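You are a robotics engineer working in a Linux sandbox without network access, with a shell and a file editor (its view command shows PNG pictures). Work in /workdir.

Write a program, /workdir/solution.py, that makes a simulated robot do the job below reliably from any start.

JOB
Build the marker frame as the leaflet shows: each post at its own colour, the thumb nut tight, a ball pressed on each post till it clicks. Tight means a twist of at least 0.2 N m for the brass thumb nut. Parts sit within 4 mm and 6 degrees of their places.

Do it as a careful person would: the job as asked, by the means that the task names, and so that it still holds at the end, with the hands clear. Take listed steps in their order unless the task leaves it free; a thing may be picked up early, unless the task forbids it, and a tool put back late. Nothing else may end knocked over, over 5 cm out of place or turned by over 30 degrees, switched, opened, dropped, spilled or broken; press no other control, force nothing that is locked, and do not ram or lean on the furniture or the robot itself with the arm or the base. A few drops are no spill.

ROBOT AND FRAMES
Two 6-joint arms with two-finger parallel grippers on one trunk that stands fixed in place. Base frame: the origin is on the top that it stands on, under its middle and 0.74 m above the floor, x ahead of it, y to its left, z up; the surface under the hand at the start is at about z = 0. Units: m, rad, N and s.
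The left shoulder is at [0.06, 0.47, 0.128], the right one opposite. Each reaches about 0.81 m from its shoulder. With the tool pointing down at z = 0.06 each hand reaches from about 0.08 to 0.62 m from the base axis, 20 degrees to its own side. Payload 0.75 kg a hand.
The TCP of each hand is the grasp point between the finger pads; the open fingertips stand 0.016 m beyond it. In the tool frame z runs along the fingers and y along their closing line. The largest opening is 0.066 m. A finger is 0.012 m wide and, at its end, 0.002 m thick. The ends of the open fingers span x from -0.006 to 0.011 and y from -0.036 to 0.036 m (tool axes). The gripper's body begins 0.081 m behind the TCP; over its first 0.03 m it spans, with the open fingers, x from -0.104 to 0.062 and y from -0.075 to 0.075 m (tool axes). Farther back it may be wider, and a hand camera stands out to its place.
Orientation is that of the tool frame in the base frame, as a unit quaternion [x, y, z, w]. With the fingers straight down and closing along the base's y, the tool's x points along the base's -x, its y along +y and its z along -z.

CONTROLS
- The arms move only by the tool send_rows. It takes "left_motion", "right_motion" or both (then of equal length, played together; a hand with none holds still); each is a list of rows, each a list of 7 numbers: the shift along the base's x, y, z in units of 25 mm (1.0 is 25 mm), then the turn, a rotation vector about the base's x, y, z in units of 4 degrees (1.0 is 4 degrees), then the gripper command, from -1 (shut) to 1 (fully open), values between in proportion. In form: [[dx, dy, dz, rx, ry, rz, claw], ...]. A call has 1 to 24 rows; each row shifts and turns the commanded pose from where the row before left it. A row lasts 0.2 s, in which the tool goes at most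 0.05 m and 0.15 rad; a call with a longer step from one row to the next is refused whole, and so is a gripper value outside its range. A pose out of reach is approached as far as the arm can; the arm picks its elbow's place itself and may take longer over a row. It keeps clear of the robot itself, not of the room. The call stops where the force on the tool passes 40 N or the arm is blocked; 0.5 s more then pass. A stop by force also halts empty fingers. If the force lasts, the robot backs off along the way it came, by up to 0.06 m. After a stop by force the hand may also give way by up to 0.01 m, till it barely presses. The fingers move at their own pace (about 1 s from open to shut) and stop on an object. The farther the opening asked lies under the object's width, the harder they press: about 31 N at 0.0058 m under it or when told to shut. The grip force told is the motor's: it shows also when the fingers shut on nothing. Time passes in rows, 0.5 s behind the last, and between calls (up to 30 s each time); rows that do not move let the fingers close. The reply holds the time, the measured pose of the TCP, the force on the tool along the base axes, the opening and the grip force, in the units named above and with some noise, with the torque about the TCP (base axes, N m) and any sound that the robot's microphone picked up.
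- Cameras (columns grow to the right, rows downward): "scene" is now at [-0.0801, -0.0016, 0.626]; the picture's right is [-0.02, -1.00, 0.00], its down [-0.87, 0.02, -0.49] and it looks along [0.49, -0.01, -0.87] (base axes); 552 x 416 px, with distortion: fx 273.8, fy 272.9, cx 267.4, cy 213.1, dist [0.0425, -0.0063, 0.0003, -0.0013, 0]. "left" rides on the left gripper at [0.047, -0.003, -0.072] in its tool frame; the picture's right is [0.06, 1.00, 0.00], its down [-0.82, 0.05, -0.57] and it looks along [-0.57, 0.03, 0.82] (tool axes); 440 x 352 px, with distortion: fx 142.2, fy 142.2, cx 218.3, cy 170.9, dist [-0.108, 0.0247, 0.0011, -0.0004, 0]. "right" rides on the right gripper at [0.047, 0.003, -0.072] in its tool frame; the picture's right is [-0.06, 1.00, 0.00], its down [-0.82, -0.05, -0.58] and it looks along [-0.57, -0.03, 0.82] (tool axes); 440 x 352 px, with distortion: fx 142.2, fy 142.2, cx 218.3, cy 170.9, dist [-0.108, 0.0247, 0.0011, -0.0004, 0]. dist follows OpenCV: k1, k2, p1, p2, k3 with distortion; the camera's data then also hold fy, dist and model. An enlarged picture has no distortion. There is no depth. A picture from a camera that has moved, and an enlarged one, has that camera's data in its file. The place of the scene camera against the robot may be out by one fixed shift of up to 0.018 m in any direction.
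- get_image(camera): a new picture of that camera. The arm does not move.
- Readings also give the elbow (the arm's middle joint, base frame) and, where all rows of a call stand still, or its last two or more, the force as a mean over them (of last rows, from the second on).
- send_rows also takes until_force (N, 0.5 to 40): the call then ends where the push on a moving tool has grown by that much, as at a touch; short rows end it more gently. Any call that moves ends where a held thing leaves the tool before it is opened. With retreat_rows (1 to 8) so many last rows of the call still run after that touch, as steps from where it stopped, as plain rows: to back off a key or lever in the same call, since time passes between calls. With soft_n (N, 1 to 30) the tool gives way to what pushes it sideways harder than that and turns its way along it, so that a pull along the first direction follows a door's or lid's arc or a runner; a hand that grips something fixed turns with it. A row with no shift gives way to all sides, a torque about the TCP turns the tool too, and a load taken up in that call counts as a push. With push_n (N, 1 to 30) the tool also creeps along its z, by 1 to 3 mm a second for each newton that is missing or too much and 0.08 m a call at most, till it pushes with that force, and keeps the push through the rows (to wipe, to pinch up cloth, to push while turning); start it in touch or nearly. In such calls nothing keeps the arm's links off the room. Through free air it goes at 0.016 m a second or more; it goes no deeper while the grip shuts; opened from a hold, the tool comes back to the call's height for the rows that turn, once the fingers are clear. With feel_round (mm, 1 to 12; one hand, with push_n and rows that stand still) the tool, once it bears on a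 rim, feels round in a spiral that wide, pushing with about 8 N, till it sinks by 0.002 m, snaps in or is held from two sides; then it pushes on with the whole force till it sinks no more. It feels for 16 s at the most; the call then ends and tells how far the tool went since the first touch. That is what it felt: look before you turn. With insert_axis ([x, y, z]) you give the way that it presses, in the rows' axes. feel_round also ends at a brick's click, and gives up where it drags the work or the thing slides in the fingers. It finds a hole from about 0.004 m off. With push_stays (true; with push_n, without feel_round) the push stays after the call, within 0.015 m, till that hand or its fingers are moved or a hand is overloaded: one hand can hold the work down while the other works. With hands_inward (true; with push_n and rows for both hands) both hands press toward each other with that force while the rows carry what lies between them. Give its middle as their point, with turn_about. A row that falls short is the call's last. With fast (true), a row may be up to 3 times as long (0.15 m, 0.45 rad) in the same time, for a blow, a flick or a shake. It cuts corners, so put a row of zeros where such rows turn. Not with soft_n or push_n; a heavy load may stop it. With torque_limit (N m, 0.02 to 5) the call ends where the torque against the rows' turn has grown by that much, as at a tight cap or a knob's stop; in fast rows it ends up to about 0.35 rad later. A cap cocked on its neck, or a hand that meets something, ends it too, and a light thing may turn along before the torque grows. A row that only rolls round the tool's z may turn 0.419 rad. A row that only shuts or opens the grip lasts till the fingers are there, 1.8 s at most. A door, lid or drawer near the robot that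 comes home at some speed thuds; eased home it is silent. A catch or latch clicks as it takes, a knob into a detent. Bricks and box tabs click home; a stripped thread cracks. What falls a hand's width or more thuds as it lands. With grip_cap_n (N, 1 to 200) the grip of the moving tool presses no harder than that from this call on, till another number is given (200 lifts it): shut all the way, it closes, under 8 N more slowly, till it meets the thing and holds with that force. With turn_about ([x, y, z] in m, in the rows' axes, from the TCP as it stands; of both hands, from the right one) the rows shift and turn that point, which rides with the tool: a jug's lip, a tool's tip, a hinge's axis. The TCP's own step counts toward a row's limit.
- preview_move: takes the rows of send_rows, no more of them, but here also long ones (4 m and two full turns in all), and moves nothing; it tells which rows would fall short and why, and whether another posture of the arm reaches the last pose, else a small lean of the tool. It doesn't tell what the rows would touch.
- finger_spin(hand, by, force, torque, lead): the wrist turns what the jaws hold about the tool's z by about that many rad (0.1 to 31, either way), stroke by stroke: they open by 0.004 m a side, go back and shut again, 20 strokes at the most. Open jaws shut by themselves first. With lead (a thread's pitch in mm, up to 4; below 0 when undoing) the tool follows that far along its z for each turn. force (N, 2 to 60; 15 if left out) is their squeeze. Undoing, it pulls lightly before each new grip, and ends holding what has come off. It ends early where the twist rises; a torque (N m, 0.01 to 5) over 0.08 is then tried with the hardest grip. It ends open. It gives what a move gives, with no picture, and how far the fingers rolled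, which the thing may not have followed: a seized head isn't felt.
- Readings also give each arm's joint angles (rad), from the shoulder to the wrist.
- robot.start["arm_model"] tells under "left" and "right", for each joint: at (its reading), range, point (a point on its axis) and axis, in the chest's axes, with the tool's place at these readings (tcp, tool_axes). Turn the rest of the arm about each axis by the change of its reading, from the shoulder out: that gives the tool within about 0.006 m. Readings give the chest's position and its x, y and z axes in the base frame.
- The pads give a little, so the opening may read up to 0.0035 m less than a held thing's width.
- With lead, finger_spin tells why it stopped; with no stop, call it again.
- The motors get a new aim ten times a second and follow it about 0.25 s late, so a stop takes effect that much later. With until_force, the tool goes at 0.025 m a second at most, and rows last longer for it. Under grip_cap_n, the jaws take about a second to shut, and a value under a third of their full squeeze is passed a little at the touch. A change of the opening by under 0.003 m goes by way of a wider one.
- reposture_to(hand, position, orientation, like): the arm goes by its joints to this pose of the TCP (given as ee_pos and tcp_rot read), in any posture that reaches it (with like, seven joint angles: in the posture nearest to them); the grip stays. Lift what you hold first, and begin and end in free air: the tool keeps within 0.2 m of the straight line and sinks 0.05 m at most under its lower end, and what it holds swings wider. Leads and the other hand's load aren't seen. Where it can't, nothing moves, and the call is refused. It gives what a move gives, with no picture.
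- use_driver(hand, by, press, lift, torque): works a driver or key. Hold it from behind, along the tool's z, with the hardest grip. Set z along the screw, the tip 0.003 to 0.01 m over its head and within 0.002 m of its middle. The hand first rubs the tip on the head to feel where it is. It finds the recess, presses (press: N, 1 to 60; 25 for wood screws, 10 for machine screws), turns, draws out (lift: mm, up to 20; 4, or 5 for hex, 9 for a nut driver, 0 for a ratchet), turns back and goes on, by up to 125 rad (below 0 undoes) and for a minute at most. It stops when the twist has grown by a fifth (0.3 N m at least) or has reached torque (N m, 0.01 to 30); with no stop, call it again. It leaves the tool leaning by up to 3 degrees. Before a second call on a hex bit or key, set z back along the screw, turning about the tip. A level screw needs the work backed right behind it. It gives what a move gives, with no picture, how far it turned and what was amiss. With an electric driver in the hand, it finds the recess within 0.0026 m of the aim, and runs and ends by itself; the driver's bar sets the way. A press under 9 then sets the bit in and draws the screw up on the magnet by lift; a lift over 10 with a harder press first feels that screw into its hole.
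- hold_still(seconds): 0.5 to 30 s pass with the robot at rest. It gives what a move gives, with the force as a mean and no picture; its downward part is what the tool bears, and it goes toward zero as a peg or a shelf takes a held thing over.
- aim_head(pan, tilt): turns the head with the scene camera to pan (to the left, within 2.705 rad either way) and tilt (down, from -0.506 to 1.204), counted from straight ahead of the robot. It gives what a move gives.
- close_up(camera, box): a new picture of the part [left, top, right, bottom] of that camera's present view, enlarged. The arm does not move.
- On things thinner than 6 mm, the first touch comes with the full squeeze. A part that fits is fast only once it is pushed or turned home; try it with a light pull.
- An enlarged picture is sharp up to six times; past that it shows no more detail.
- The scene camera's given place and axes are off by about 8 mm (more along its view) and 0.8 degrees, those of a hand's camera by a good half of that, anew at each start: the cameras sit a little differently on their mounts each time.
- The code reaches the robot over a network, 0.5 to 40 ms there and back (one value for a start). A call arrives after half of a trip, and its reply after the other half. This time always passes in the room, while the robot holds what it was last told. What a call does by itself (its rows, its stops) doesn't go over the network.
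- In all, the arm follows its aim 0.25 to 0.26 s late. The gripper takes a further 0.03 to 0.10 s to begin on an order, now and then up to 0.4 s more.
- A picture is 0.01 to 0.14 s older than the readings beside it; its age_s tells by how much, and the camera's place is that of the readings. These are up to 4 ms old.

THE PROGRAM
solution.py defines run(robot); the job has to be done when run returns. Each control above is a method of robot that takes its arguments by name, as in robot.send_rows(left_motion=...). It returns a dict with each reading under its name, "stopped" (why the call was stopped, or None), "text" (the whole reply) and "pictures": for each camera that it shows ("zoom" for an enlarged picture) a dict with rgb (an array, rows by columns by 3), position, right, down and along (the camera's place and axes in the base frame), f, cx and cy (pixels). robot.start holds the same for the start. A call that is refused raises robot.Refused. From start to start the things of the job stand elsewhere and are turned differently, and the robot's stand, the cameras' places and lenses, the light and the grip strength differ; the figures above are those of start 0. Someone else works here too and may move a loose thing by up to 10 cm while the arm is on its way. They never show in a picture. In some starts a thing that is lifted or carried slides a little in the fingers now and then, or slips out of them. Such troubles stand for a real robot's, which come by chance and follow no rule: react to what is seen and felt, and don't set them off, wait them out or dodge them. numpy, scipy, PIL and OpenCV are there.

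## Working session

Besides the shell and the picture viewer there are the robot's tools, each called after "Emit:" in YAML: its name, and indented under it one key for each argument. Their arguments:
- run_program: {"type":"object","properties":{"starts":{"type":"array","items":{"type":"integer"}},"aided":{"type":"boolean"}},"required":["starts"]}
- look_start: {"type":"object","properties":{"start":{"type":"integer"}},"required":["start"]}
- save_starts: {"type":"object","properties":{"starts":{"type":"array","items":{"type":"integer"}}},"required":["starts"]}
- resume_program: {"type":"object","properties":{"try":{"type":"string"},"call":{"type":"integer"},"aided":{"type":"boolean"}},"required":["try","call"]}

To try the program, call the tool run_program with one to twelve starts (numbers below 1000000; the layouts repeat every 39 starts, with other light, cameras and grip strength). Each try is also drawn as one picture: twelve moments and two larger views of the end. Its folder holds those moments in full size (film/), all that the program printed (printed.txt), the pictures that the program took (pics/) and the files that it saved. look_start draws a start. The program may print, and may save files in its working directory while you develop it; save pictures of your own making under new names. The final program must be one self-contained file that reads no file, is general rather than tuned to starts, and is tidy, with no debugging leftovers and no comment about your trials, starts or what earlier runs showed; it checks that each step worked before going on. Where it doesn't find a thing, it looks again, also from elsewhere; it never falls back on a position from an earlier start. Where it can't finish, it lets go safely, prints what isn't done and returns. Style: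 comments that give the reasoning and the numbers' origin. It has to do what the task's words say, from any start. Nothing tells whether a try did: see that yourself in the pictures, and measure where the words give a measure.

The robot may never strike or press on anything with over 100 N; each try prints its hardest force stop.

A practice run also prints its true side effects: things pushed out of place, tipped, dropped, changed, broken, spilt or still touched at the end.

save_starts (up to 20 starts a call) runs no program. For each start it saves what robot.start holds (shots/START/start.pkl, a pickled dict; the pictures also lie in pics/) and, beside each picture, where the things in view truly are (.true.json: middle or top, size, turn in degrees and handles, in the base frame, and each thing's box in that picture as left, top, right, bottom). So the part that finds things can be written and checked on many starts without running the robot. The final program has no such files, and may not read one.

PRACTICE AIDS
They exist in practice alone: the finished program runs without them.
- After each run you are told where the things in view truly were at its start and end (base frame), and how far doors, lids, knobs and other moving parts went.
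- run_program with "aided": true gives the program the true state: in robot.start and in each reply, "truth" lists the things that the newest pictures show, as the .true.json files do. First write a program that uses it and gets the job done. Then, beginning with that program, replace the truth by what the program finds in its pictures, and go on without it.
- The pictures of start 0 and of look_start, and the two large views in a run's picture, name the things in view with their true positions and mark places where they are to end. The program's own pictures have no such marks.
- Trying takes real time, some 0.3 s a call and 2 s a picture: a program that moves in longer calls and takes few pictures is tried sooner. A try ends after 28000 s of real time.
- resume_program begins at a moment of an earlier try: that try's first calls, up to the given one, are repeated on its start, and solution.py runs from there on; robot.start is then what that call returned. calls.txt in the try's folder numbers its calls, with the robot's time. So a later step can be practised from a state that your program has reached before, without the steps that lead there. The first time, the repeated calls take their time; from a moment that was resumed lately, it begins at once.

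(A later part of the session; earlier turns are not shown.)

Emit:
run_program:
  starts: [150,151,152,153,154,155,158,159,168,170,175,177]

```text
start 150: the program ran to its end; ended at 2237 s after 1464 calls; force stops 0; side effects: mf nut on the floor; picture: runs/038_start150/film.png
truly, at the start (base frame, m): marker plate middle [0.293, -0.017, 0.055], turned 11.0 degrees; bubble level middle [0.146, 0.097, 0.009], turned 60.0 degrees; cross bar middle [0.418, -0.349, 0.024], turned -55.0 degrees; medium blue post middle [0.286, 0.316, 0.04], turned -120.0 degrees; short yellow post middle [0.308, 0.355, 0.03], turned -120.0 degrees; long red post middle [0.342, 0.233, 0.05], turned -120.0 degrees; medium blue post middle [0.364, 0.272, 0.04], turned -120.0 degrees; short yellow post middle [0.264, 0.277, 0.03], turned -120.0 degrees; long red post middle [0.386, 0.311, 0.05], turned -120.0 degrees; brass thumb nut middle [0.188, -0.349, 0.007], turned -97.0 degrees; marker ball middle [0.257, -0.19, 0.025], turned -82.0 degrees; marker ball middle [0.146, -0.158, 0.015], turned 161.0 degrees; marker ball middle [0.182, -0.217, 0.015], turned 31.0 degrees; marker ball middle [0.307, -0.184, 0.025], turned -82.0 degrees; marker ball middle [0.313, -0.233, 0.025], turned -82.0 degrees; marker ball middle [0.32, -0.283, 0.025], turned -82.0 degrees
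truly, at the end (base frame, m): marker plate middle [0.293, -0.017, 0.055], turned 11.0 degrees; bubble level middle [0.353, -0.005, 0.023], turned 134.0 degrees; cross bar middle [0.311, -0.013, 0.099], turned 12.0 degrees; medium blue post middle [0.228, -0.079, 0.05], turned 147.0 degrees; short yellow post middle [0.308, 0.355, 0.03], turned -120.0 degrees; long red post middle [0.209, 0.015, 0.06], turned -95.0 degrees; medium blue post middle [0.283, 0.03, 0.05], turned 162.0 degrees; short yellow post middle [0.375, -0.049, 0.04], turned 177.0 degrees; long red post middle [0.386, 0.311, 0.05], turned -120.0 degrees; brass thumb nut middle [-0.208, -2.511, -0.733], turned -170.0 degrees; marker ball middle [0.375, -0.049, 0.074], turned -55.0 degrees; marker ball middle [0.146, -0.158, 0.015], turned 161.0 degrees; marker ball middle [0.182, -0.217, 0.015], turned 31.0 degrees; marker ball middle [0.283, 0.03, 0.094], turned -40.0 degrees; marker ball middle [0.209, 0.015, 0.114], turned -87.0 degrees; marker ball middle [0.228, -0.079, 0.094], turned -10.0 degrees
Setback: the fingers have lost the nut
Setback: the right arm was stopped: stopped in row 1 (right hand): the held thing left the tool; the commanded pose is now the measured one
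Setback: no nut is to be found
Setback: no nut is to be found
Setback: no nut is to be found
Setback: no nut is to be found
Setback: no nut is to be found
Setback: no nut is to be found
Not done: thumb nut; red post at (96, 0) mm on the bar; yellow post at (-58, 0) mm on the bar; ball on the red post at (96, 0) mm on the bar; ball on the yellow post at (-58, 0) mm on the bar; tightening the nut

start 151: the program ran to its end; ended at 1183 s after 1098 calls; force stops 0; side effects: none; picture: runs/038_start151/film.png
truly, at the start (base frame, m): marker plate middle [0.227, 0.017, 0.055], turned -5.0 degrees; bubble level middle [0.157, 0.222, 0.009], turned 162.0 degrees; cross bar middle [0.417, -0.096, 0.015], turned 81.0 degrees; medium blue post middle [0.255, 0.251, 0.04], turned -73.0 degrees; short yellow post middle [0.242, 0.294, 0.03], turned -73.0 degrees; long red post middle [0.354, 0.234, 0.05], turned -73.0 degrees; medium blue post middle [0.341, 0.277, 0.04], turned -73.0 degrees; short yellow post middle [0.268, 0.208, 0.03], turned -73.0 degrees; long red post middle [0.328, 0.32, 0.05], turned -73.0 degrees; brass thumb nut middle [0.27, -0.29, 0.017], turned 138.0 degrees; marker ball middle [0.16, -0.135, 0.015], turned -163.0 degrees; marker ball middle [0.111, -0.198, 0.015], turned 175.0 degrees; marker ball middle [0.052, -0.197, 0.015], turned -117.0 degrees; marker ball middle [0.3, -0.099, 0.025], turned -8.0 degrees; marker ball middle [0.28, -0.172, 0.025], turned -92.0 degrees; marker ball middle [0.278, -0.222, 0.025], turned -92.0 degrees
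truly, at the end (base frame, m): marker plate middle [0.227, 0.017, 0.055], turned -5.0 degrees; bubble level middle [0.289, 0.011, 0.023], turned 5.0 degrees; cross bar middle [0.245, 0.015, 0.099], turned -5.0 degrees; medium blue post middle [0.148, -0.025, 0.05], turned -123.0 degrees; short yellow post middle [0.298, -0.038, 0.04], turned -63.0 degrees; long red post middle [0.322, 0.008, 0.142], turned -94.0 degrees; medium blue post middle [0.232, 0.064, 0.05], turned -108.0 degrees; short yellow post middle [0.169, 0.021, 0.122], turned -109.0 degrees; long red post middle [0.157, 0.071, 0.06], turned -109.0 degrees; brass thumb nut middle [0.227, 0.017, 0.103], turned -57.0 degrees; marker ball middle [0.148, -0.025, 0.094], turned -109.0 degrees; marker ball middle [0.322, 0.008, 0.196], turned 34.0 degrees; marker ball middle [0.169, 0.021, 0.156], turned 161.0 degrees; marker ball middle [0.157, 0.071, 0.114], turned 46.0 degrees; marker ball middle [0.231, 0.064, 0.094], turned -98.0 degrees; marker ball middle [0.298, -0.038, 0.074], turned -50.0 degrees
The marker frame is built.

start 152: the program ran to its end; ended at 1182 s after 1092 calls; force stops 0; side effects: none; picture: runs/038_start152/film.png
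truly, at the start (base frame, m): marker plate middle [0.212, 0.07, 0.055], turned -122.0 degrees; bubble level middle [0.38, 0.273, 0.009], turned 114.0 degrees; cross bar middle [0.429, -0.114, 0.015], turned 115.0 degrees; medium blue post middle [0.208, 0.332, 0.04], turned -89.0 degrees; short yellow post middle [0.207, 0.377, 0.03], turned -89.0 degrees; long red post middle [0.298, 0.288, 0.05], turned -89.0 degrees; medium blue post middle [0.298, 0.333, 0.04], turned -89.0 degrees; short yellow post middle [0.208, 0.287, 0.03], turned -89.0 degrees; long red post middle [0.297, 0.378, 0.05], turned -89.0 degrees; brass thumb nut middle [0.246, -0.346, 0.007], turned 162.0 degrees; marker ball middle [0.12, -0.109, 0.015], turned -170.0 degrees; marker ball middle [0.142, -0.205, 0.015], turned -46.0 degrees; marker ball middle [0.22, -0.2, 0.025], turned -90.0 degrees; marker ball middle [0.286, -0.078, 0.025], turned -21.0 degrees; marker ball middle [0.27, -0.15, 0.025], turned -90.0 degrees; marker ball middle [0.27, -0.2, 0.025], turned -90.0 degrees
truly, at the end (base frame, m): marker plate middle [0.212, 0.069, 0.055], turned -122.0 degrees; bubble level middle [0.179, 0.017, 0.023], turned -164.0 degrees; cross bar middle [0.203, 0.053, 0.099], turned -122.0 degrees; medium blue post middle [0.211, 0.158, 0.05], turned -90.0 degrees; short yellow post middle [0.243, 0.119, 0.122], turned -121.0 degrees; long red post middle [0.293, 0.108, 0.06], turned -91.0 degrees; medium blue post middle [0.253, 0.044, 0.05], turned -45.0 degrees; short yellow post middle [0.132, 0.031, 0.04], turned -106.0 degrees; long red post middle [0.162, -0.011, 0.142], turned -152.0 degrees; brass thumb nut middle [0.212, 0.069, 0.103], turned 30.0 degrees; marker ball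 middle [0.253, 0.044, 0.094], turned -140.0 degrees; marker ball middle [0.243, 0.119, 0.156], turned -18.0 degrees; marker ball middle [0.162, -0.011, 0.196], turned -47.0 degrees; marker ball middle [0.293, 0.108, 0.114], turned -52.0 degrees; marker ball middle [0.132, 0.031, 0.074], turned -62.0 degrees; marker ball middle [0.211, 0.158, 0.094], turned 163.0 degrees
Setback: the ball is not where it was seen
The marker frame is built.

start 153: the program ran to its end; ended at 1270 s after 1044 calls; force stops 0; side effects: none; picture: runs/038_start153/film.png
truly, at the start (base frame, m): marker plate middle [0.26, 0.04, 0.055], turned -102.0 degrees; bubble level middle [0.142, 0.065, 0.009], turned 83.0 degrees; cross bar middle [0.4, 0.106, 0.015], turned 93.0 degrees; medium blue post middle [0.186, 0.285, 0.04], turned -72.0 degrees; short yellow post middle [0.172, 0.327, 0.03], turned -72.0 degrees; long red post middle [0.285, 0.27, 0.05], turned -72.0 degrees; medium blue post middle [0.271, 0.312, 0.04], turned -72.0 degrees; short yellow post middle [0.199, 0.242, 0.03], turned -72.0 degrees; long red post middle [0.257, 0.355, 0.05], turned -72.0 degrees; brass thumb nut middle [0.279, -0.381, 0.007], turned 6.0 degrees; marker ball middle [0.104, -0.164, 0.015], turned 154.0 degrees; marker ball middle [0.28, -0.179, 0.025], turned -117.0 degrees; marker ball middle [0.16, -0.3, 0.015], turned 35.0 degrees; marker ball middle [0.338, -0.127, 0.025], turned -104.0 degrees; marker ball middle [0.324, -0.202, 0.025], turned -117.0 degrees; marker ball middle [0.31, -0.272, 0.025], turned -149.0 degrees
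truly, at the end (base frame, m): marker plate middle [0.26, 0.04, 0.055], turned -102.0 degrees; bubble level middle [0.248, -0.021, 0.023], turned 71.0 degrees; cross bar middle [0.256, 0.022, 0.099], turned -102.0 degrees; medium blue post middle [0.228, 0.123, 0.05], turned -69.0 degrees; short yellow post middle [0.272, 0.097, 0.122], turned 155.0 degrees; long red post middle [0.322, 0.103, 0.06], turned -49.0 degrees; medium blue post middle [0.307, 0.03, 0.05], turned -41.0 degrees; short yellow post middle [0.198, -0.024, 0.04], turned -84.0 degrees; long red post middle [0.241, -0.053, 0.142], turned -22.0 degrees; brass thumb nut middle [0.26, 0.04, 0.103], turned -158.0 degrees; marker ball middle [0.241, -0.053, 0.196], turned -173.0 degrees; marker ball middle [0.307, 0.03, 0.094], turned -99.0 degrees; marker ball middle [0.272, 0.097, 0.156], turned 142.0 degrees; marker ball middle [0.322, 0.103, 0.114], turned 138.0 degrees; marker ball middle [0.198, -0.024, 0.074], turned -67.0 degrees; marker ball middle [0.228, 0.123, 0.094], turned -57.0 degrees
The marker frame is built.

start 154: the program ran to its end; ended at 1315 s after 1116 calls; force stops 0; side effects: none; picture: runs/038_start154/film.png
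truly, at the start (base frame, m): marker plate middle [0.337, 0.096, 0.055], turned 158.0 degrees; bubble level middle [0.168, 0.227, 0.009], turned -2.0 degrees; cross bar middle [0.426, -0.286, 0.021], turned 134.0 degrees; medium blue post middle [0.3, 0.327, 0.04], turned -74.0 degrees; short yellow post middle [0.288, 0.37, 0.03], turned -74.0 degrees; long red post middle [0.399, 0.308, 0.05], turned -74.0 degrees; medium blue post middle [0.387, 0.351, 0.04], turned -74.0 degrees; short yellow post middle [0.312, 0.284, 0.03], turned -74.0 degrees; long red post middle [0.375, 0.394, 0.05], turned -74.0 degrees; brass thumb nut middle [0.107, -0.216, 0.007], turned -96.0 degrees; marker ball middle [0.142, -0.09, 0.015], turned -67.0 degrees; marker ball middle [0.236, -0.195, 0.025], turned -81.0 degrees; marker ball middle [0.073, -0.096, 0.015], turned -80.0 degrees; marker ball middle [0.151, -0.016, 0.015], turned 141.0 degrees; marker ball middle [0.285, -0.187, 0.025], turned -81.0 degrees; marker ball middle [0.293, -0.236, 0.025], turned -81.0 degrees
truly, at the end (base frame, m): marker plate middle [0.337, 0.096, 0.055], turned 158.0 degrees; bubble level middle [0.28, 0.12, 0.023], turned 154.0 degrees; cross bar middle [0.32, 0.104, 0.099], turned 158.0 degrees; medium blue post middle [0.319, 0.052, 0.05], turned -142.0 degrees; short yellow post middle [0.39, 0.075, 0.122], turned -36.0 degrees; long red post middle [0.249, 0.133, 0.142], turned -113.0 degrees; medium blue post middle [0.424, 0.113, 0.05], turned -96.0 degrees; short yellow post middle [0.286, 0.169, 0.04], turned -111.0 degrees; long red post middle [0.388, 0.024, 0.06], turned -81.0 degrees; brass thumb nut middle [0.337, 0.096, 0.103], turned -10.0 degrees; marker ball middle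 [0.388, 0.024, 0.114], turned -44.0 degrees; marker ball middle [0.424, 0.113, 0.094], turned -103.0 degrees; marker ball middle [0.286, 0.169, 0.074], turned -43.0 degrees; marker ball middle [0.319, 0.052, 0.094], turned 148.0 degrees; marker ball middle [0.249, 0.133, 0.196], turned 59.0 degrees; marker ball middle [0.39, 0.075, 0.156], turned 165.0 degrees
Setback: the level is not where it was seen
Setback: the fingers have lost the bar
The marker frame is built.

start 155: the program ran to its end; ended at 1161 s after 1066 calls; force stops 0; side effects: none; picture: runs/038_start155/film.png
truly, at the start (base frame, m): marker plate middle [0.258, 0.028, 0.055], turned -86.0 degrees; bubble level middle [0.398, 0.029, 0.009], turned 174.0 degrees; cross bar middle [0.42, -0.31, 0.02], turned -73.0 degrees; medium blue post middle [0.16, 0.271, 0.04], turned -63.0 degrees; short yellow post middle [0.14, 0.312, 0.03], turned -63.0 degrees; long red post middle [0.261, 0.271, 0.05], turned -63.0 degrees; medium blue post middle [0.241, 0.312, 0.04], turned -63.0 degrees; short yellow post middle [0.18, 0.231, 0.03], turned -63.0 degrees; long red post middle [0.221, 0.352, 0.05], turned -63.0 degrees; brass thumb nut middle [0.299, -0.35, 0.017], turned 105.0 degrees; marker ball middle [0.142, -0.118, 0.015], turned -15.0 degrees; marker ball middle [0.06, -0.098, 0.015], turned -71.0 degrees; marker ball middle [0.116, -0.186, 0.015], turned 128.0 degrees; marker ball middle [0.236, -0.115, 0.015], turned -132.0 degrees; marker ball middle [0.304, -0.23, 0.025], turned -95.0 degrees; marker ball middle [0.299, -0.28, 0.025], turned -95.0 degrees
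truly, at the end (base frame, m): marker plate middle [0.258, 0.028, 0.055], turned -86.0 degrees; bubble level middle [0.262, -0.033, 0.023], turned -108.0 degrees; cross bar middle [0.259, 0.01, 0.099], turned -86.0 degrees; medium blue post middle [0.205, 0.1, 0.05], turned -79.0 degrees; short yellow post middle [0.254, 0.087, 0.122], turned 180.0 degrees; long red post middle [0.301, 0.106, 0.06], turned -73.0 degrees; medium blue post middle [0.305, 0.031, 0.05], turned -15.0 degrees; short yellow post middle [0.214, -0.05, 0.04], turned -76.0 degrees; long red post middle [0.264, -0.067, 0.142], turned 136.0 degrees; brass thumb nut middle [0.258, 0.028, 0.103], turned 58.0 degrees; marker ball middle [0.301, 0.106, 0.114], turned 3.0 degrees; marker ball middle [0.306, 0.031, 0.094], turned -83.0 degrees; marker ball middle [0.264, -0.067, 0.196], turned 56.0 degrees; marker ball middle [0.254, 0.087, 0.156], turned 171.0 degrees; marker ball middle [0.214, -0.05, 0.074], turned -106.0 degrees; marker ball middle [0.205, 0.1, 0.094], turned 0.0 degrees
Setback: the ball lies otherwise than it seemed from afar
The marker frame is built.

start 158: the program ran to its end; ended at 1271 s after 1103 calls; force stops 0; side effects: none; picture: runs/038_start158/film.png
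truly, at the start (base frame, m): marker plate middle [0.286, 0.047, 0.055], turned -95.0 degrees; bubble level middle [0.363, 0.238, 0.009], turned -103.0 degrees; cross bar middle [0.419, -0.196, 0.015], turned -72.0 degrees; medium blue post middle [0.19, 0.303, 0.04], turned -80.0 degrees; short yellow post middle [0.182, 0.347, 0.03], turned -80.0 degrees; long red post middle [0.286, 0.275, 0.05], turned -80.0 degrees; medium blue post middle [0.278, 0.319, 0.04], turned -80.0 degrees; short yellow post middle [0.198, 0.259, 0.03], turned -80.0 degrees; long red post middle [0.27, 0.363, 0.05], turned -80.0 degrees; brass thumb nut middle [0.195, -0.327, 0.013], turned 175.0 degrees; marker ball middle [0.105, 0.026, 0.015], turned 20.0 degrees; marker ball middle [0.065, -0.156, 0.015], turned 115.0 degrees; marker ball middle [0.099, -0.27, 0.015], turned -152.0 degrees; marker ball middle [0.27, -0.132, 0.025], turned -93.0 degrees; marker ball middle [0.267, -0.182, 0.025], turned -93.0 degrees; marker ball middle [0.264, -0.232, 0.025], turned -93.0 degrees
truly, at the end (base frame, m): marker plate middle [0.286, 0.047, 0.055], turned -95.0 degrees; bubble level middle [0.28, -0.015, 0.023], turned 12.0 degrees; cross bar middle [0.284, 0.028, 0.099], turned -95.0 degrees; medium blue post middle [0.245, 0.126, 0.05], turned -85.0 degrees; short yellow post middle [0.291, 0.104, 0.122], turned 33.0 degrees; long red post middle [0.341, 0.117, 0.06], turned -85.0 degrees; medium blue post middle [0.333, 0.042, 0.05], turned -25.0 degrees; short yellow post middle [0.231, -0.024, 0.04], turned -82.0 degrees; long red post middle [0.276, -0.048, 0.142], turned 170.0 degrees; brass thumb nut middle [0.286, 0.047, 0.103], turned 143.0 degrees; marker ball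 middle [0.341, 0.117, 0.114], turned 58.0 degrees; marker ball middle [0.245, 0.126, 0.094], turned 140.0 degrees; marker ball middle [0.291, 0.104, 0.156], turned -53.0 degrees; marker ball middle [0.333, 0.042, 0.094], turned -173.0 degrees; marker ball middle [0.231, -0.024, 0.074], turned -99.0 degrees; marker ball middle [0.276, -0.048, 0.196], turned -37.0 degrees
The marker frame is built.

start 159: the program ran to its end; ended at 1274 s after 1146 calls; force stops 0; side effects: none; picture: runs/038_start159/film.png
truly, at the start (base frame, m): marker plate middle [0.342, 0.067, 0.055], turned -76.0 degrees; bubble level middle [0.065, 0.321, 0.009], turned 84.0 degrees; cross bar middle [0.143, 0.06, 0.015], turned -56.0 degrees; medium blue post middle [0.11, 0.297, 0.04], turned -85.0 degrees; short yellow post middle [0.106, 0.342, 0.03], turned -85.0 degrees; long red post middle [0.203, 0.26, 0.05], turned -85.0 degrees; medium blue post middle [0.199, 0.305, 0.04], turned -85.0 degrees; short yellow post middle [0.114, 0.252, 0.03], turned -85.0 degrees; long red post middle [0.195, 0.35, 0.05], turned -85.0 degrees; brass thumb nut middle [0.243, -0.312, 0.007], turned -156.0 degrees; marker ball middle [0.091, -0.082, 0.015], turned -123.0 degrees; marker ball middle [0.132, -0.165, 0.015], turned 91.0 degrees; marker ball middle [0.059, -0.153, 0.015], turned 10.0 degrees; marker ball middle [0.303, -0.088, 0.025], turned -90.0 degrees; marker ball middle [0.304, -0.138, 0.025], turned -90.0 degrees; marker ball middle [0.3, -0.214, 0.025], turned -90.0 degrees
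truly, at the end (base frame, m): marker plate middle [0.342, 0.067, 0.055], turned -76.0 degrees; bubble level middle [0.356, 0.007, 0.023], turned 67.0 degrees; cross bar middle [0.345, 0.049, 0.099], turned -77.0 degrees; medium blue post middle [0.277, 0.129, 0.05], turned -70.0 degrees; short yellow post middle [0.328, 0.124, 0.122], turned -27.0 degrees; long red post middle [0.37, 0.152, 0.06], turned -72.0 degrees; medium blue post middle [0.388, 0.079, 0.05], turned 4.0 degrees; long red post middle [0.363, -0.025, 0.142], turned 137.0 degrees; brass thumb nut middle [0.342, 0.067, 0.103], turned -47.0 degrees; marker ball middle [0.388, 0.079, 0.094], turned -78.0 degrees; marker ball middle [0.328, 0.124, 0.156], turned 118.0 degrees; marker ball middle [0.277, 0.129, 0.094], turned 41.0 degrees; marker ball middle [0.37, 0.152, 0.114], turned -76.0 degrees; marker ball middle [0.312, -0.017, 0.074], turned -91.0 degrees; marker ball middle [0.363, -0.025, 0.196], turned -16.0 degrees; flat sieve middle [0.28, -0.52, 0.02], turned -90.0 degrees
The marker frame is built.

start 168: the program ran to its end; ended at 1231 s after 1056 calls; force stops 0; side effects: none; picture: runs/038_start168/film.png
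truly, at the start (base frame, m): marker plate middle [0.289, 0.24, 0.055], turned -89.0 degrees; bubble level middle [0.393, 0.251, 0.009], turned -3.0 degrees; cross bar middle [0.117, 0.17, 0.015], turned 40.0 degrees; medium blue post middle [0.254, 0.538, 0.04], turned -112.0 degrees; short yellow post middle [0.271, 0.579, 0.03], turned -112.0 degrees; long red post middle [0.32, 0.462, 0.05], turned -112.0 degrees; medium blue post middle [0.337, 0.503, 0.04], turned -112.0 degrees; short yellow post middle [0.237, 0.496, 0.03], turned -112.0 degrees; long red post middle [0.354, 0.545, 0.05], turned -112.0 degrees; brass thumb nut middle [0.313, -0.086, 0.017], turned -48.0 degrees; marker ball middle [0.207, 0.025, 0.015], turned -158.0 degrees; marker ball middle [0.08, 0.027, 0.015], turned -124.0 degrees; marker ball middle [0.092, -0.031, 0.015], turned -79.0 degrees; marker ball middle [0.35, 0.1, 0.025], turned -175.0 degrees; marker ball middle [0.34, 0.031, 0.025], turned -97.0 degrees; marker ball middle [0.349, -0.045, 0.025], turned -13.0 degrees
truly, at the end (base frame, m): marker plate middle [0.289, 0.24, 0.055], turned -89.0 degrees; bubble level middle [0.29, 0.178, 0.023], turned 117.0 degrees; cross bar middle [0.289, 0.221, 0.099], turned -89.0 degrees; medium blue post middle [0.24, 0.314, 0.05], turned -170.0 degrees; short yellow post middle [0.242, 0.164, 0.04], turned 157.0 degrees; long red post middle [0.29, 0.145, 0.142], turned 157.0 degrees; medium blue post middle [0.337, 0.24, 0.05], turned -157.0 degrees; short yellow post middle [0.288, 0.298, 0.122], turned -36.0 degrees; long red post middle [0.336, 0.315, 0.06], turned -173.0 degrees; brass thumb nut middle [0.289, 0.24, 0.103], turned 130.0 degrees; marker ball middle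 [0.288, 0.298, 0.156], turned -120.0 degrees; marker ball middle [0.29, 0.145, 0.196], turned 14.0 degrees; marker ball middle [0.24, 0.314, 0.094], turned 27.0 degrees; marker ball middle [0.336, 0.315, 0.114], turned 170.0 degrees; marker ball middle [0.242, 0.164, 0.074], turned -98.0 degrees; marker ball middle [0.337, 0.24, 0.094], turned 17.0 degrees
Setback: the level is not where it was seen
Setback: the ball lies otherwise than it seemed from afar
The marker frame is built.

start 170: the program ran to its end; ended at 1313 s after 1168 calls; force stops 0; side effects: none; picture: runs/038_start170/film.png
truly, at the start (base frame, m): marker plate middle [0.345, 0.127, 0.055], turned -66.0 degrees; bubble level middle [0.272, 0.475, 0.009], turned -27.0 degrees; cross bar middle [0.403, -0.173, 0.022], turned -30.0 degrees; medium blue post middle [0.23, 0.375, 0.04], turned -90.0 degrees; short yellow post middle [0.23, 0.42, 0.03], turned -90.0 degrees; long red post middle [0.32, 0.33, 0.05], turned -90.0 degrees; medium blue post middle [0.32, 0.375, 0.04], turned -90.0 degrees; short yellow post middle [0.23, 0.33, 0.03], turned -90.0 degrees; long red post middle [0.32, 0.42, 0.05], turned -90.0 degrees; brass thumb nut middle [0.266, -0.307, 0.007], turned -126.0 degrees; marker ball middle [0.111, 0.046, 0.015], turned 176.0 degrees; marker ball middle [0.172, -0.11, 0.015], turned -20.0 degrees; marker ball middle [0.244, -0.198, 0.025], turned -85.0 degrees; marker ball middle [0.285, -0.094, 0.025], turned -85.0 degrees; marker ball middle [0.29, -0.144, 0.025], turned -85.0 degrees; marker ball middle [0.294, -0.194, 0.025], turned -85.0 degrees
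truly, at the end (base frame, m): marker plate middle [0.345, 0.127, 0.055], turned -66.0 degrees; bubble level middle [0.37, 0.07, 0.023], turned 177.0 degrees; cross bar middle [0.352, 0.11, 0.099], turned -66.0 degrees; medium blue post middle [0.271, 0.176, 0.05], turned 114.0 degrees; short yellow post middle [0.322, 0.18, 0.122], turned 113.0 degrees; long red post middle [0.359, 0.215, 0.06], turned -66.0 degrees; medium blue post middle [0.389, 0.147, 0.05], turned 9.0 degrees; short yellow post middle [0.332, 0.039, 0.04], turned -81.0 degrees; long red post middle [0.383, 0.04, 0.142], turned -98.0 degrees; brass thumb nut middle [0.345, 0.127, 0.103], turned -176.0 degrees; marker ball middle [0.389, 0.147, 0.094], turned -114.0 degrees; marker ball middle [0.332, 0.039, 0.074], turned 5.0 degrees; marker ball middle [0.322, 0.18, 0.156], turned -15.0 degrees; marker ball middle [0.359, 0.215, 0.114], turned -46.0 degrees; marker ball middle [0.271, 0.176, 0.094], turned -109.0 degrees; marker ball middle [0.383, 0.04, 0.196], turned 148.0 degrees
The marker frame is built.

start 175: the program ran to its end; ended at 1332 s after 1093 calls; force stops 0; side effects: none; picture: runs/038_start175/film.png
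truly, at the start (base frame, m): marker plate middle [0.18, 0.018, 0.055], turned 149.0 degrees; bubble level middle [0.346, 0.158, 0.009], turned 118.0 degrees; cross bar middle [0.355, -0.122, 0.015], turned 92.0 degrees; medium blue post middle [0.192, 0.291, 0.04], turned -70.0 degrees; short yellow post middle [0.176, 0.333, 0.03], turned -70.0 degrees; long red post middle [0.292, 0.279, 0.05], turned -70.0 degrees; medium blue post middle [0.276, 0.322, 0.04], turned -70.0 degrees; short yellow post middle [0.207, 0.248, 0.03], turned -70.0 degrees; long red post middle [0.26, 0.364, 0.05], turned -70.0 degrees; brass thumb nut middle [0.079, -0.323, 0.007], turned 61.0 degrees; marker ball middle [0.055, -0.124, 0.015], turned 2.0 degrees; marker ball middle [0.118, -0.182, 0.013], turned -41.0 degrees; marker ball middle [0.088, -0.247, 0.015], turned -89.0 degrees; marker ball middle [0.207, -0.129, 0.025], turned 158.0 degrees; marker ball middle [0.22, -0.2, 0.025], turned -90.0 degrees; marker ball middle [0.196, -0.263, 0.025], turned -64.0 degrees
truly, at the end (base frame, m): marker plate middle [0.18, 0.018, 0.055], turned 149.0 degrees; bubble level middle [0.127, 0.05, 0.023], turned -58.0 degrees; cross bar middle [0.164, 0.027, 0.099], turned 149.0 degrees; medium blue post middle [0.269, 0.02, 0.05], turned -87.0 degrees; short yellow post middle [0.23, -0.013, 0.122], turned 34.0 degrees; long red post middle [0.219, -0.062, 0.06], turned 141.0 degrees; medium blue post middle [0.155, -0.024, 0.05], turned -130.0 degrees; short yellow post middle [0.141, 0.097, 0.04], turned -86.0 degrees; long red post middle [0.098, 0.067, 0.142], turned -114.0 degrees; brass thumb nut middle [0.18, 0.018, 0.103], turned -171.0 degrees; marker ball middle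 [0.141, 0.097, 0.074], turned 46.0 degrees; marker ball middle [0.23, -0.013, 0.156], turned 79.0 degrees; marker ball middle [0.098, 0.067, 0.196], turned 164.0 degrees; marker ball middle [0.219, -0.062, 0.114], turned -144.0 degrees; marker ball middle [0.155, -0.024, 0.094], turned -31.0 degrees; marker ball middle [0.269, 0.02, 0.094], turned 12.0 degrees
The marker frame is built.

start 177: the program ran to its end; ended at 1242 s after 1188 calls; force stops 0; side effects: none; picture: runs/038_start177/film.png
truly, at the start (base frame, m): marker plate middle [0.261, 0.065, 0.055], turned -1.0 degrees; bubble level middle [0.156, 0.263, 0.027], turned 26.0 degrees; cross bar middle [0.073, -0.159, 0.015], turned 133.0 degrees; medium blue post middle [0.156, 0.328, 0.04], turned -122.0 degrees; short yellow post middle [0.18, 0.366, 0.03], turned -122.0 degrees; long red post middle [0.208, 0.242, 0.05], turned -122.0 degrees; medium blue post middle [0.232, 0.281, 0.04], turned -122.0 degrees; short yellow post middle [0.132, 0.29, 0.03], turned -122.0 degrees; long red post middle [0.256, 0.319, 0.05], turned -122.0 degrees; brass thumb nut middle [0.171, -0.298, 0.007], turned 146.0 degrees; marker ball middle [0.131, -0.004, 0.015], turned 44.0 degrees; marker ball middle [0.295, -0.124, 0.025], turned -81.0 degrees; marker ball middle [0.303, -0.174, 0.025], turned -81.0 degrees; marker ball middle [0.336, -0.067, 0.025], turned -81.0 degrees; marker ball middle [0.345, -0.116, 0.025], turned -81.0 degrees; marker ball middle [0.353, -0.165, 0.025], turned -81.0 degrees
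truly, at the end (base frame, m): marker plate middle [0.261, 0.065, 0.055], turned -1.0 degrees; bubble level middle [0.322, 0.064, 0.023], turned 40.0 degrees; cross bar middle [0.279, 0.065, 0.099], turned -1.0 degrees; medium blue post middle [0.184, 0.019, 0.05], turned -137.0 degrees; short yellow post middle [0.202, 0.066, 0.122], turned -154.0 degrees; long red post middle [0.186, 0.115, 0.06], turned -108.0 degrees; medium blue post middle [0.261, 0.113, 0.05], turned -106.0 degrees; long red post middle [0.355, 0.063, 0.142], turned -123.0 degrees; brass thumb nut middle [0.261, 0.065, 0.103], turned 95.0 degrees; marker ball middle [0.261, 0.113, 0.094], turned 13.0 degrees; marker ball middle [0.355, 0.063, 0.196], turned -81.0 degrees; marker ball middle [0.334, 0.015, 0.074], turned -81.0 degrees; marker ball middle [0.186, 0.115, 0.114], turned -96.0 degrees; marker ball middle [0.202, 0.066, 0.156], turned -24.0 degrees; marker ball middle [0.184, 0.019, 0.094], turned -65.0 degrees; flat sieve middle [0.28, -0.57, 0.02], turned -90.0 degrees
Setback: the left arm was stopped: row 4 (row 4: the arm would meet the robot's body; short by 0.004 m and 0.0 rad)
The marker frame is built.
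```

```bash
cd /workdir; L=runs/038_start150/log.txt; n=$(grep -n "PLAN thumb" $L | head -1 | cut -d: -f1); sed -n "$((n-2)),$((n+40))p" $L | cut -c1-260; echo; grep -B12 -A12 "lost the bar" runs/038_start154/log.txt | cut -c1-220; grep -B8 -A4 "PRINT Setback" runs/038_start177/log.txt | cut -c1-220
```

```text
 692 #590  survey plate[299 -21   0] t0 tray[ 320 -267    0] t0 rack[327 273   0] t0 red[397 306   4] t0 nut[ 191 -352    0] t2 yellow[319 352   4] t1 ball[ 152 -160   17] t0 ball[ 187 -220   17] t0
 692 #590  o115
 692 #590  PLAN thumb nut right cost 4.4 nut[ 191 -352    0] t2 lean -1 
 706 #596  take nut[ 190 -351    1] t1 sup 0.92 n 110 [-0.7  1.   1.  -1.7 -0.8  0. ] o116
 708 #599  take nut[ 190 -352    1] t1 sup 0.87 n 217 [ 0.  -0.   0.  -0.2  0.3 -0. ] o117
 708 #599  same sup 0.81 n 105
 715 #608  same sup 0.21 n 28
 715 #608  check_hold nut[ 190 -351   28] t1 sup 0.71 n 95 [ 0.2 -0.8 -0.8 -0.1  0.   0. ] o118
 715 #608  check_hold nut[ 190 -351   28] t3 sup 0.78 n 105 [ 0.1 -1.1 -0.8 -2.1  1.3  0. ] o119
 715 #608  held w 24.8 33.6 [ 0.4 -0.1  0.3 -1.3  1.8 -0. ]
 718 #609  {} F [-2.6, -3.6, -2.7] T [0.2, -0.11, -0.01] w 0.0 ['heard: thud']
 718 #609  PRINT Setback: the fingers have lost the nut
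 719 #610  {} F [0.5, 1.6, 2.6] T [-0.12, 0.18, -0.06] w 0.0 ['stopped in row 1 (right hand): the held thing left the tool; the commanded pose is now the measured one']
 719 #610  PRINT Setback: the right arm was stopped: stopped in row 1 (right hand): the held thing left the tool; the commanded pose is now the measured one
 723 #611  {} F [2.3, 0.4, 2.1] T [0.01, 0.18, -0.03] w 0.0 ['heard: thud, thud, thud']
 727 #620  survey plate[299 -21   0] t0 tray[ 320 -267    0] t0 rack[326 273   0] t0 red[397 306   4] t0 yellow[319 352   4] t1 ball[ 152 -160   17] t0 ball[ 187 -220   17] t0
 727 #620  o120
 978 #754  PRINT Setback: no nut is to be found
 978 #762  survey plate[299 -21   0] t0 tray[ 320 -267    0] t0 rack[327 273   0] t0 red[397 306   4] t0 yellow[319 352   4] t1 ball[ 152 -160   17] t0 ball[ 187 -220   17] t0
 978 #762  o121
1228 #895  PRINT Setback: no nut is to be found
1228 #903  survey plate[299 -21   0] t0 tray[ 320 -267    0] t0 rack[326 273   0] t0 red[397 306   4] t0 yellow[319 352   4] t1 ball[ 152 -160   17] t0 ball[ 187 -220   17] t0
1228 #903  o122
1478 #1036  PRINT Setback: no nut is to be found
1478 #1044  survey plate[299 -21   0] t0 tray[ 320 -267    0] t0 rack[327 273   0] t0 red[397 306   4] t0 yellow[319 352   4] t1 ball[ 152 -160   17] t0 ball[ 187 -220   17] t0
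1478 #1044  o123
1730 #1176  PRINT Setback: no nut is to be found
1730 #1184  survey plate[299 -21   0] t0 tray[ 320 -267    0] t0 rack[327 273   0] t0 red[397 306   4] t0 yellow[319 352   4] t1 ball[ 152 -160   17] t0 ball[ 187 -220   17] t0
1730 #1184  o124
1984 #1321  PRINT Setback: no nut is to be found
1984 #1329  survey plate[299 -21   0] t0 tray[ 320 -267    0] t0 rack[327 273   0] t0 red[397 306   4] t0 yellow[319 352   4] t1 ball[ 152 -160   17] t0 ball[ 187 -220   17] t0
1984 #1329  o125
2237 #1464  PRINT Setback: no nut is to be found
2237 #1464  PRINT Not done: thumb nut; red post at (96, 0) mm on the bar; yellow post at (-58, 0) mm on the bar; ball on the red post at (96, 0) mm on the bar; ball on the yellow post at (-58, 0) mm on the bar; tightening the nut

 647 #561  home True [ 1.3 -1.9  0.1 -0.5  0.1  0. ]
 659 #574  survey plate[336  95   0] t0 tray[ 288 -213    0] t0 rack[347 319   0] t0 bar[ 436 -303    2] t5 red[401 306   4] t0 nut[ 103 -215    0] t1 yellow[287 367   4] t0 ball[ 290 -238   27] t1 ball[ 283 -188   27] t
 659 #574  o105
 659 #574  PLAN cross bar right cost 11.1 bar[ 436 -303    2] t5 lean -15 via bar[ 93 -16   0] t0
 676 #579  take bar[ 434 -301    4] t5 sup 0.87 n 117 [-2.6  2.2  2.1 -0.7  0.  -0.3] o106
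 679 #582  take bar[ 434 -301    5] t5 sup 0.89 n 221 [ 0.   0.2  0.2  0.   0.1 -0.1] o107
 679 #582  same sup 0.90 n 102
 686 #591  same sup 0.80 n 89
 686 #591  check_hold bar[ 432 -302   30] t6 sup 0.85 n 94 [ 0.3 -0.6  0.  -0.  -0.  -0.1] o108
 686 #591  check_hold bar[ 432 -302   30] t6 sup 0.86 n 96 [ 0.2 -0.4  0.3 -0.3 -0.3 -0.2] o109
 686 #591  held w 23.4 22.7 [-0.3  0.2  0.  -0.  -0.1  0.1]
 689 #592  {} F [7.1, 7.2, -1.5] T [-0.08, 0.18, -0.04] w 0.0 ['stopped in row 8 (right hand): the held thing left the tool; the commanded pose is now the measured one']
 689 #592  PRINT Setback: the fingers have lost the bar
 699 #603  survey plate[336  95   0] t0 tray[ 288 -213    0] t0 rack[347 319   0] t0 red[401 306   4] t0 nut[ 103 -215    0] t1 yellow[287 367   4] t0 ball[ 290 -238   27] t1 ball[ 283 -188   27] t1 bar[ 447 -291    4] t
 699 #603  o110
 699 #603  PLAN cross bar right cost 11.0 bar[ 447 -291    4] t4 lean -16 via bar[ 93 -16   0] t0
 717 #608  take bar[ 446 -290    4] t4 sup 0.87 n 113 [-0.4  0.4  0.2 -0.8 -0.3 -0.2] o111
 721 #613  take bar[ 446 -290    4] t4 sup 0.89 n 221 [ 0.1 -0.1 -0.1  0.2 -0.   0.1] o112
 721 #613  same sup 0.93 n 109
 729 #623  same sup 0.79 n 89
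 729 #623  check_hold bar[ 446 -290   31] t5 sup 0.88 n 98 [ 0.8 -0.7  0.3 -0.1 -0.  -0.2] o113
 729 #623  check_hold bar[ 446 -290   31] t5 sup 0.86 n 96 [ 0.6 -0.6  0.6 -0.3 -0.4 -0.2] o114
 729 #623  held w 23.4 22.2 [ 0.1  0.1  0.6 -0.  -0.1  0.2]
 736 #627  same sup 0.64 n 70
 736 #627  check_hold bar[ 94 -17  14] t2 sup 0.89 n 101 [ 0.  -0.  -2.9 -0.1  0.1  0. ] o115
 627 #616  {'push_n': 8} F [1.6, 1.9, 8.9] T [0.12, -0.07, 0.0] w 0.0222 ['heard: snap']
 630 #617  {'push_n': 1} F [0.2, -0.6, 4.3] T [0.04, -0.03, 0.01] w 0.0222 []
 630 #617  home True [ 0.8 -0.6 -0.9  0.2 -0.   0. ]
 644 #637  survey plate[262  66   0] t0 tray[ 351 -145    0] t0 rack[186 291   0] t0 bar[  88 -172    0] t1 red[258 320   4] t1 nut[ 173 -297    0] t1 yellow[182 368   4] t1 ball[ 297 -123   27] t1 ball[ 347 -115   27] t
 644 #637  o107
 644 #637  PLAN cross bar left cost 6.3 bar[  88 -172    0] t1 lean 23 
 661 #644  take bar[  88 -173    1] t1 sup 0.95 n 118 [ 0.6 -1.   1.6 -0.  -0.4 -0. ] o108
 662 #645  {} F [0.4, 2.1, 2.8] T [0.14, 0.14, 0.03] w 0.0378 ["left hand out of reach, approached as far as the arm can: row 4 (row 4: the arm would meet the robot's body; short by 0.004 m and 0.0 rad)"]
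 662 #645  PRINT Setback: the left arm was stopped: row 4 (row 4: the arm would meet the robot's body; short by 0.004 m and 0.0 rad)
 676 #664  survey plate[262  66   0] t0 tray[ 351 -145    0] t0 rack[186 291   0] t0 red[258 320   4] t1 nut[ 173 -297    0] t1 yellow[182 368   4] t1 ball[ 297 -123   27] t1 ball[ 347 -115   27] t1 bar[  88 -173    1] t
 676 #664  o109
 676 #664  PLAN cross bar left cost 6.0 bar[  88 -173    1] t1 lean 23 
 695 #673  take bar[  88 -172    2] t0 sup 0.97 n 72 [-0.3  0.7  0.6 -0.3 -0.1 -0. ] o110
```

```bash
cd /workdir; for r in 035_start120 036_start125; do grep -B8 -A4 "lost the nut" runs/$r/log.txt | cut -c1-240; echo; done; sed -n 600,612p runs/038_start150/calls.txt; for r in 035_start120 036_start125 038_start150; do grep -B3 "lost the nut" runs/$r/log.txt | grep -o " o[0-9]*$" | head -1; done; grep -h "lost the" runs/0*/printed.txt | sort | uniq -c; grep -l "lost the" runs/0*/printed.txt
```

```text
 978 #917  take nut[102  -1   1] t1 sup 0.95 n 90 [-0.1 -0.6  1.  -0.3  0.6  0. ] o170
 983 #924  take nut[102  -1   1] t1 sup 0.92 n 199 [-0.  -0.1 -0.1  0.5 -0.1 -0. ] o171
 983 #924  same sup 0.93 n 112
 991 #934  same sup 0.65 n 79
 991 #934  check_hold nut[101  -2  25] t1 sup 0.77 n 92 [ 0.5 -0.6 -0.6  0.   0.  -0. ] o172
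 991 #934  check_hold nut[101  -1  25] t3 sup 0.82 n 95 [ 0.4 -0.2 -0.5  2.6  0.7 -0. ] o173
 991 #934  held w 24.6 33.0 [-0.2 -0.   1.4 -1.9  1.9 -0. ]
 993 #935  {} F [-0.4, -2.1, 2.1] T [0.09, -0.05, -0.01] w 0.0 ['stopped in row 8 (left hand): the held thing left the tool; the commanded pose is now the measured one']
 993 #935  PRINT Setback: the fingers have lost the nut
1004 #950  survey plate[339  67   0] t0 tray[ 300 -164    0] t0 rack[153 284   0] t0 red[193 351   4] t0 yellow[105 345   4] t1 ball[ 130 -164   17] t0 ball[240  -8  12] t71 nut[ 38 -52  14] t180
1004 #950  o174
1004 #950  PLAN thumb nut right cost 24.8 nut[ 38 -52  14] t180 lean -130 via nut[180  -4  14] t96
1049 #957  take nut[ 35 -49  16] t178 sup 0.68 n 73 [-2.7  3.2  2.4 -2.2 -0.1 -0. ] o175

 769 #694  take nut[ 262 -424   -2] t2 sup 0.95 n 88 [-4.3  0.2 -2.1 -1.   0.6  0. ] o118
 774 #700  take nut[ 262 -424   -2] t1 sup 0.92 n 197 [ 0.3 -0.2  0.2 -0.8 -0.9  0. ] o119
 774 #700  same sup 0.92 n 111
 778 #705  same sup 0.85 n 102
 778 #705  check_hold nut[ 261 -423   23] t1 sup 0.85 n 102 [ 0.1  0.2  0.4 -0.  -0.   0. ] o120
 778 #705  check_hold nut[ 261 -423   23] t1 sup 0.89 n 107 [ 0.1  0.1  0.6 -0.4 -0.5  0. ] o121
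 778 #705  held w 24.5 32.4 [-0.5 -0.1  1.2  0.7  0.1  0. ]
 781 #706  {} F [3.9, 0.8, 1.8] T [-0.11, 0.22, -0.01] w 0.0 ['stopped in row 10 (right hand): the held thing left the tool; the commanded pose is now the measured one']
 781 #706  PRINT Setback: the fingers have lost the nut
 788 #720  survey plate[277  22   0] t0 tray[ 277 -227    0] t0 rack[233 276   0] t0 red[284 334   4] t0 yellow[195 342   4] t1 ball[ 211 -273   27] t0 ball[ 276 -249   27] t1 nut[ 271 -441    0] t2
 788 #720  o122
 788 #720  PLAN thumb nut right cost 4.4 nut[ 271 -441    0] t2 lean -1 
 803 #727  take nut[ 267 -441   -2] t1 sup 0.95 n 94 [-4.3 -0.2 -1.8 -1.   0.1  0. ] o123

600 708.8 s send_rows
601 709.5 s send_rows
602 710.2 s send_rows
603 711.0 s send_rows
604 711.7 s send_rows
605 712.9 s send_rows
606 714.4 s send_rows
607 715.4 s hold_still
608 715.4 s close_up
609 718.4 s send_rows
610 719.1 s send_rows
611 722.9 s send_rows
612 726.6 s send_rows
 o173
 o121
 o119
     10 Setback: the fingers have lost the ball
      5 Setback: the fingers have lost the bar
      2 Setback: the fingers have lost the blue
      3 Setback: the fingers have lost the level
      6 Setback: the fingers have lost the nut
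      4 Setback: the fingers have lost the red
      1 Setback: the fingers have lost the yellow
runs/014_start2/printed.txt
runs/033_start20/printed.txt
runs/033_start25/printed.txt
runs/033_start27/printed.txt
runs/033_start28/printed.txt
runs/033_start31/printed.txt
runs/033_start34/printed.txt
runs/033_start35/printed.txt
runs/033_start36/printed.txt
runs/033_start37/printed.txt
runs/033_start38/printed.txt
runs/035_start120/printed.txt
runs/036_start125/printed.txt
runs/038_start150/printed.txt
runs/038_start154/printed.txt
```

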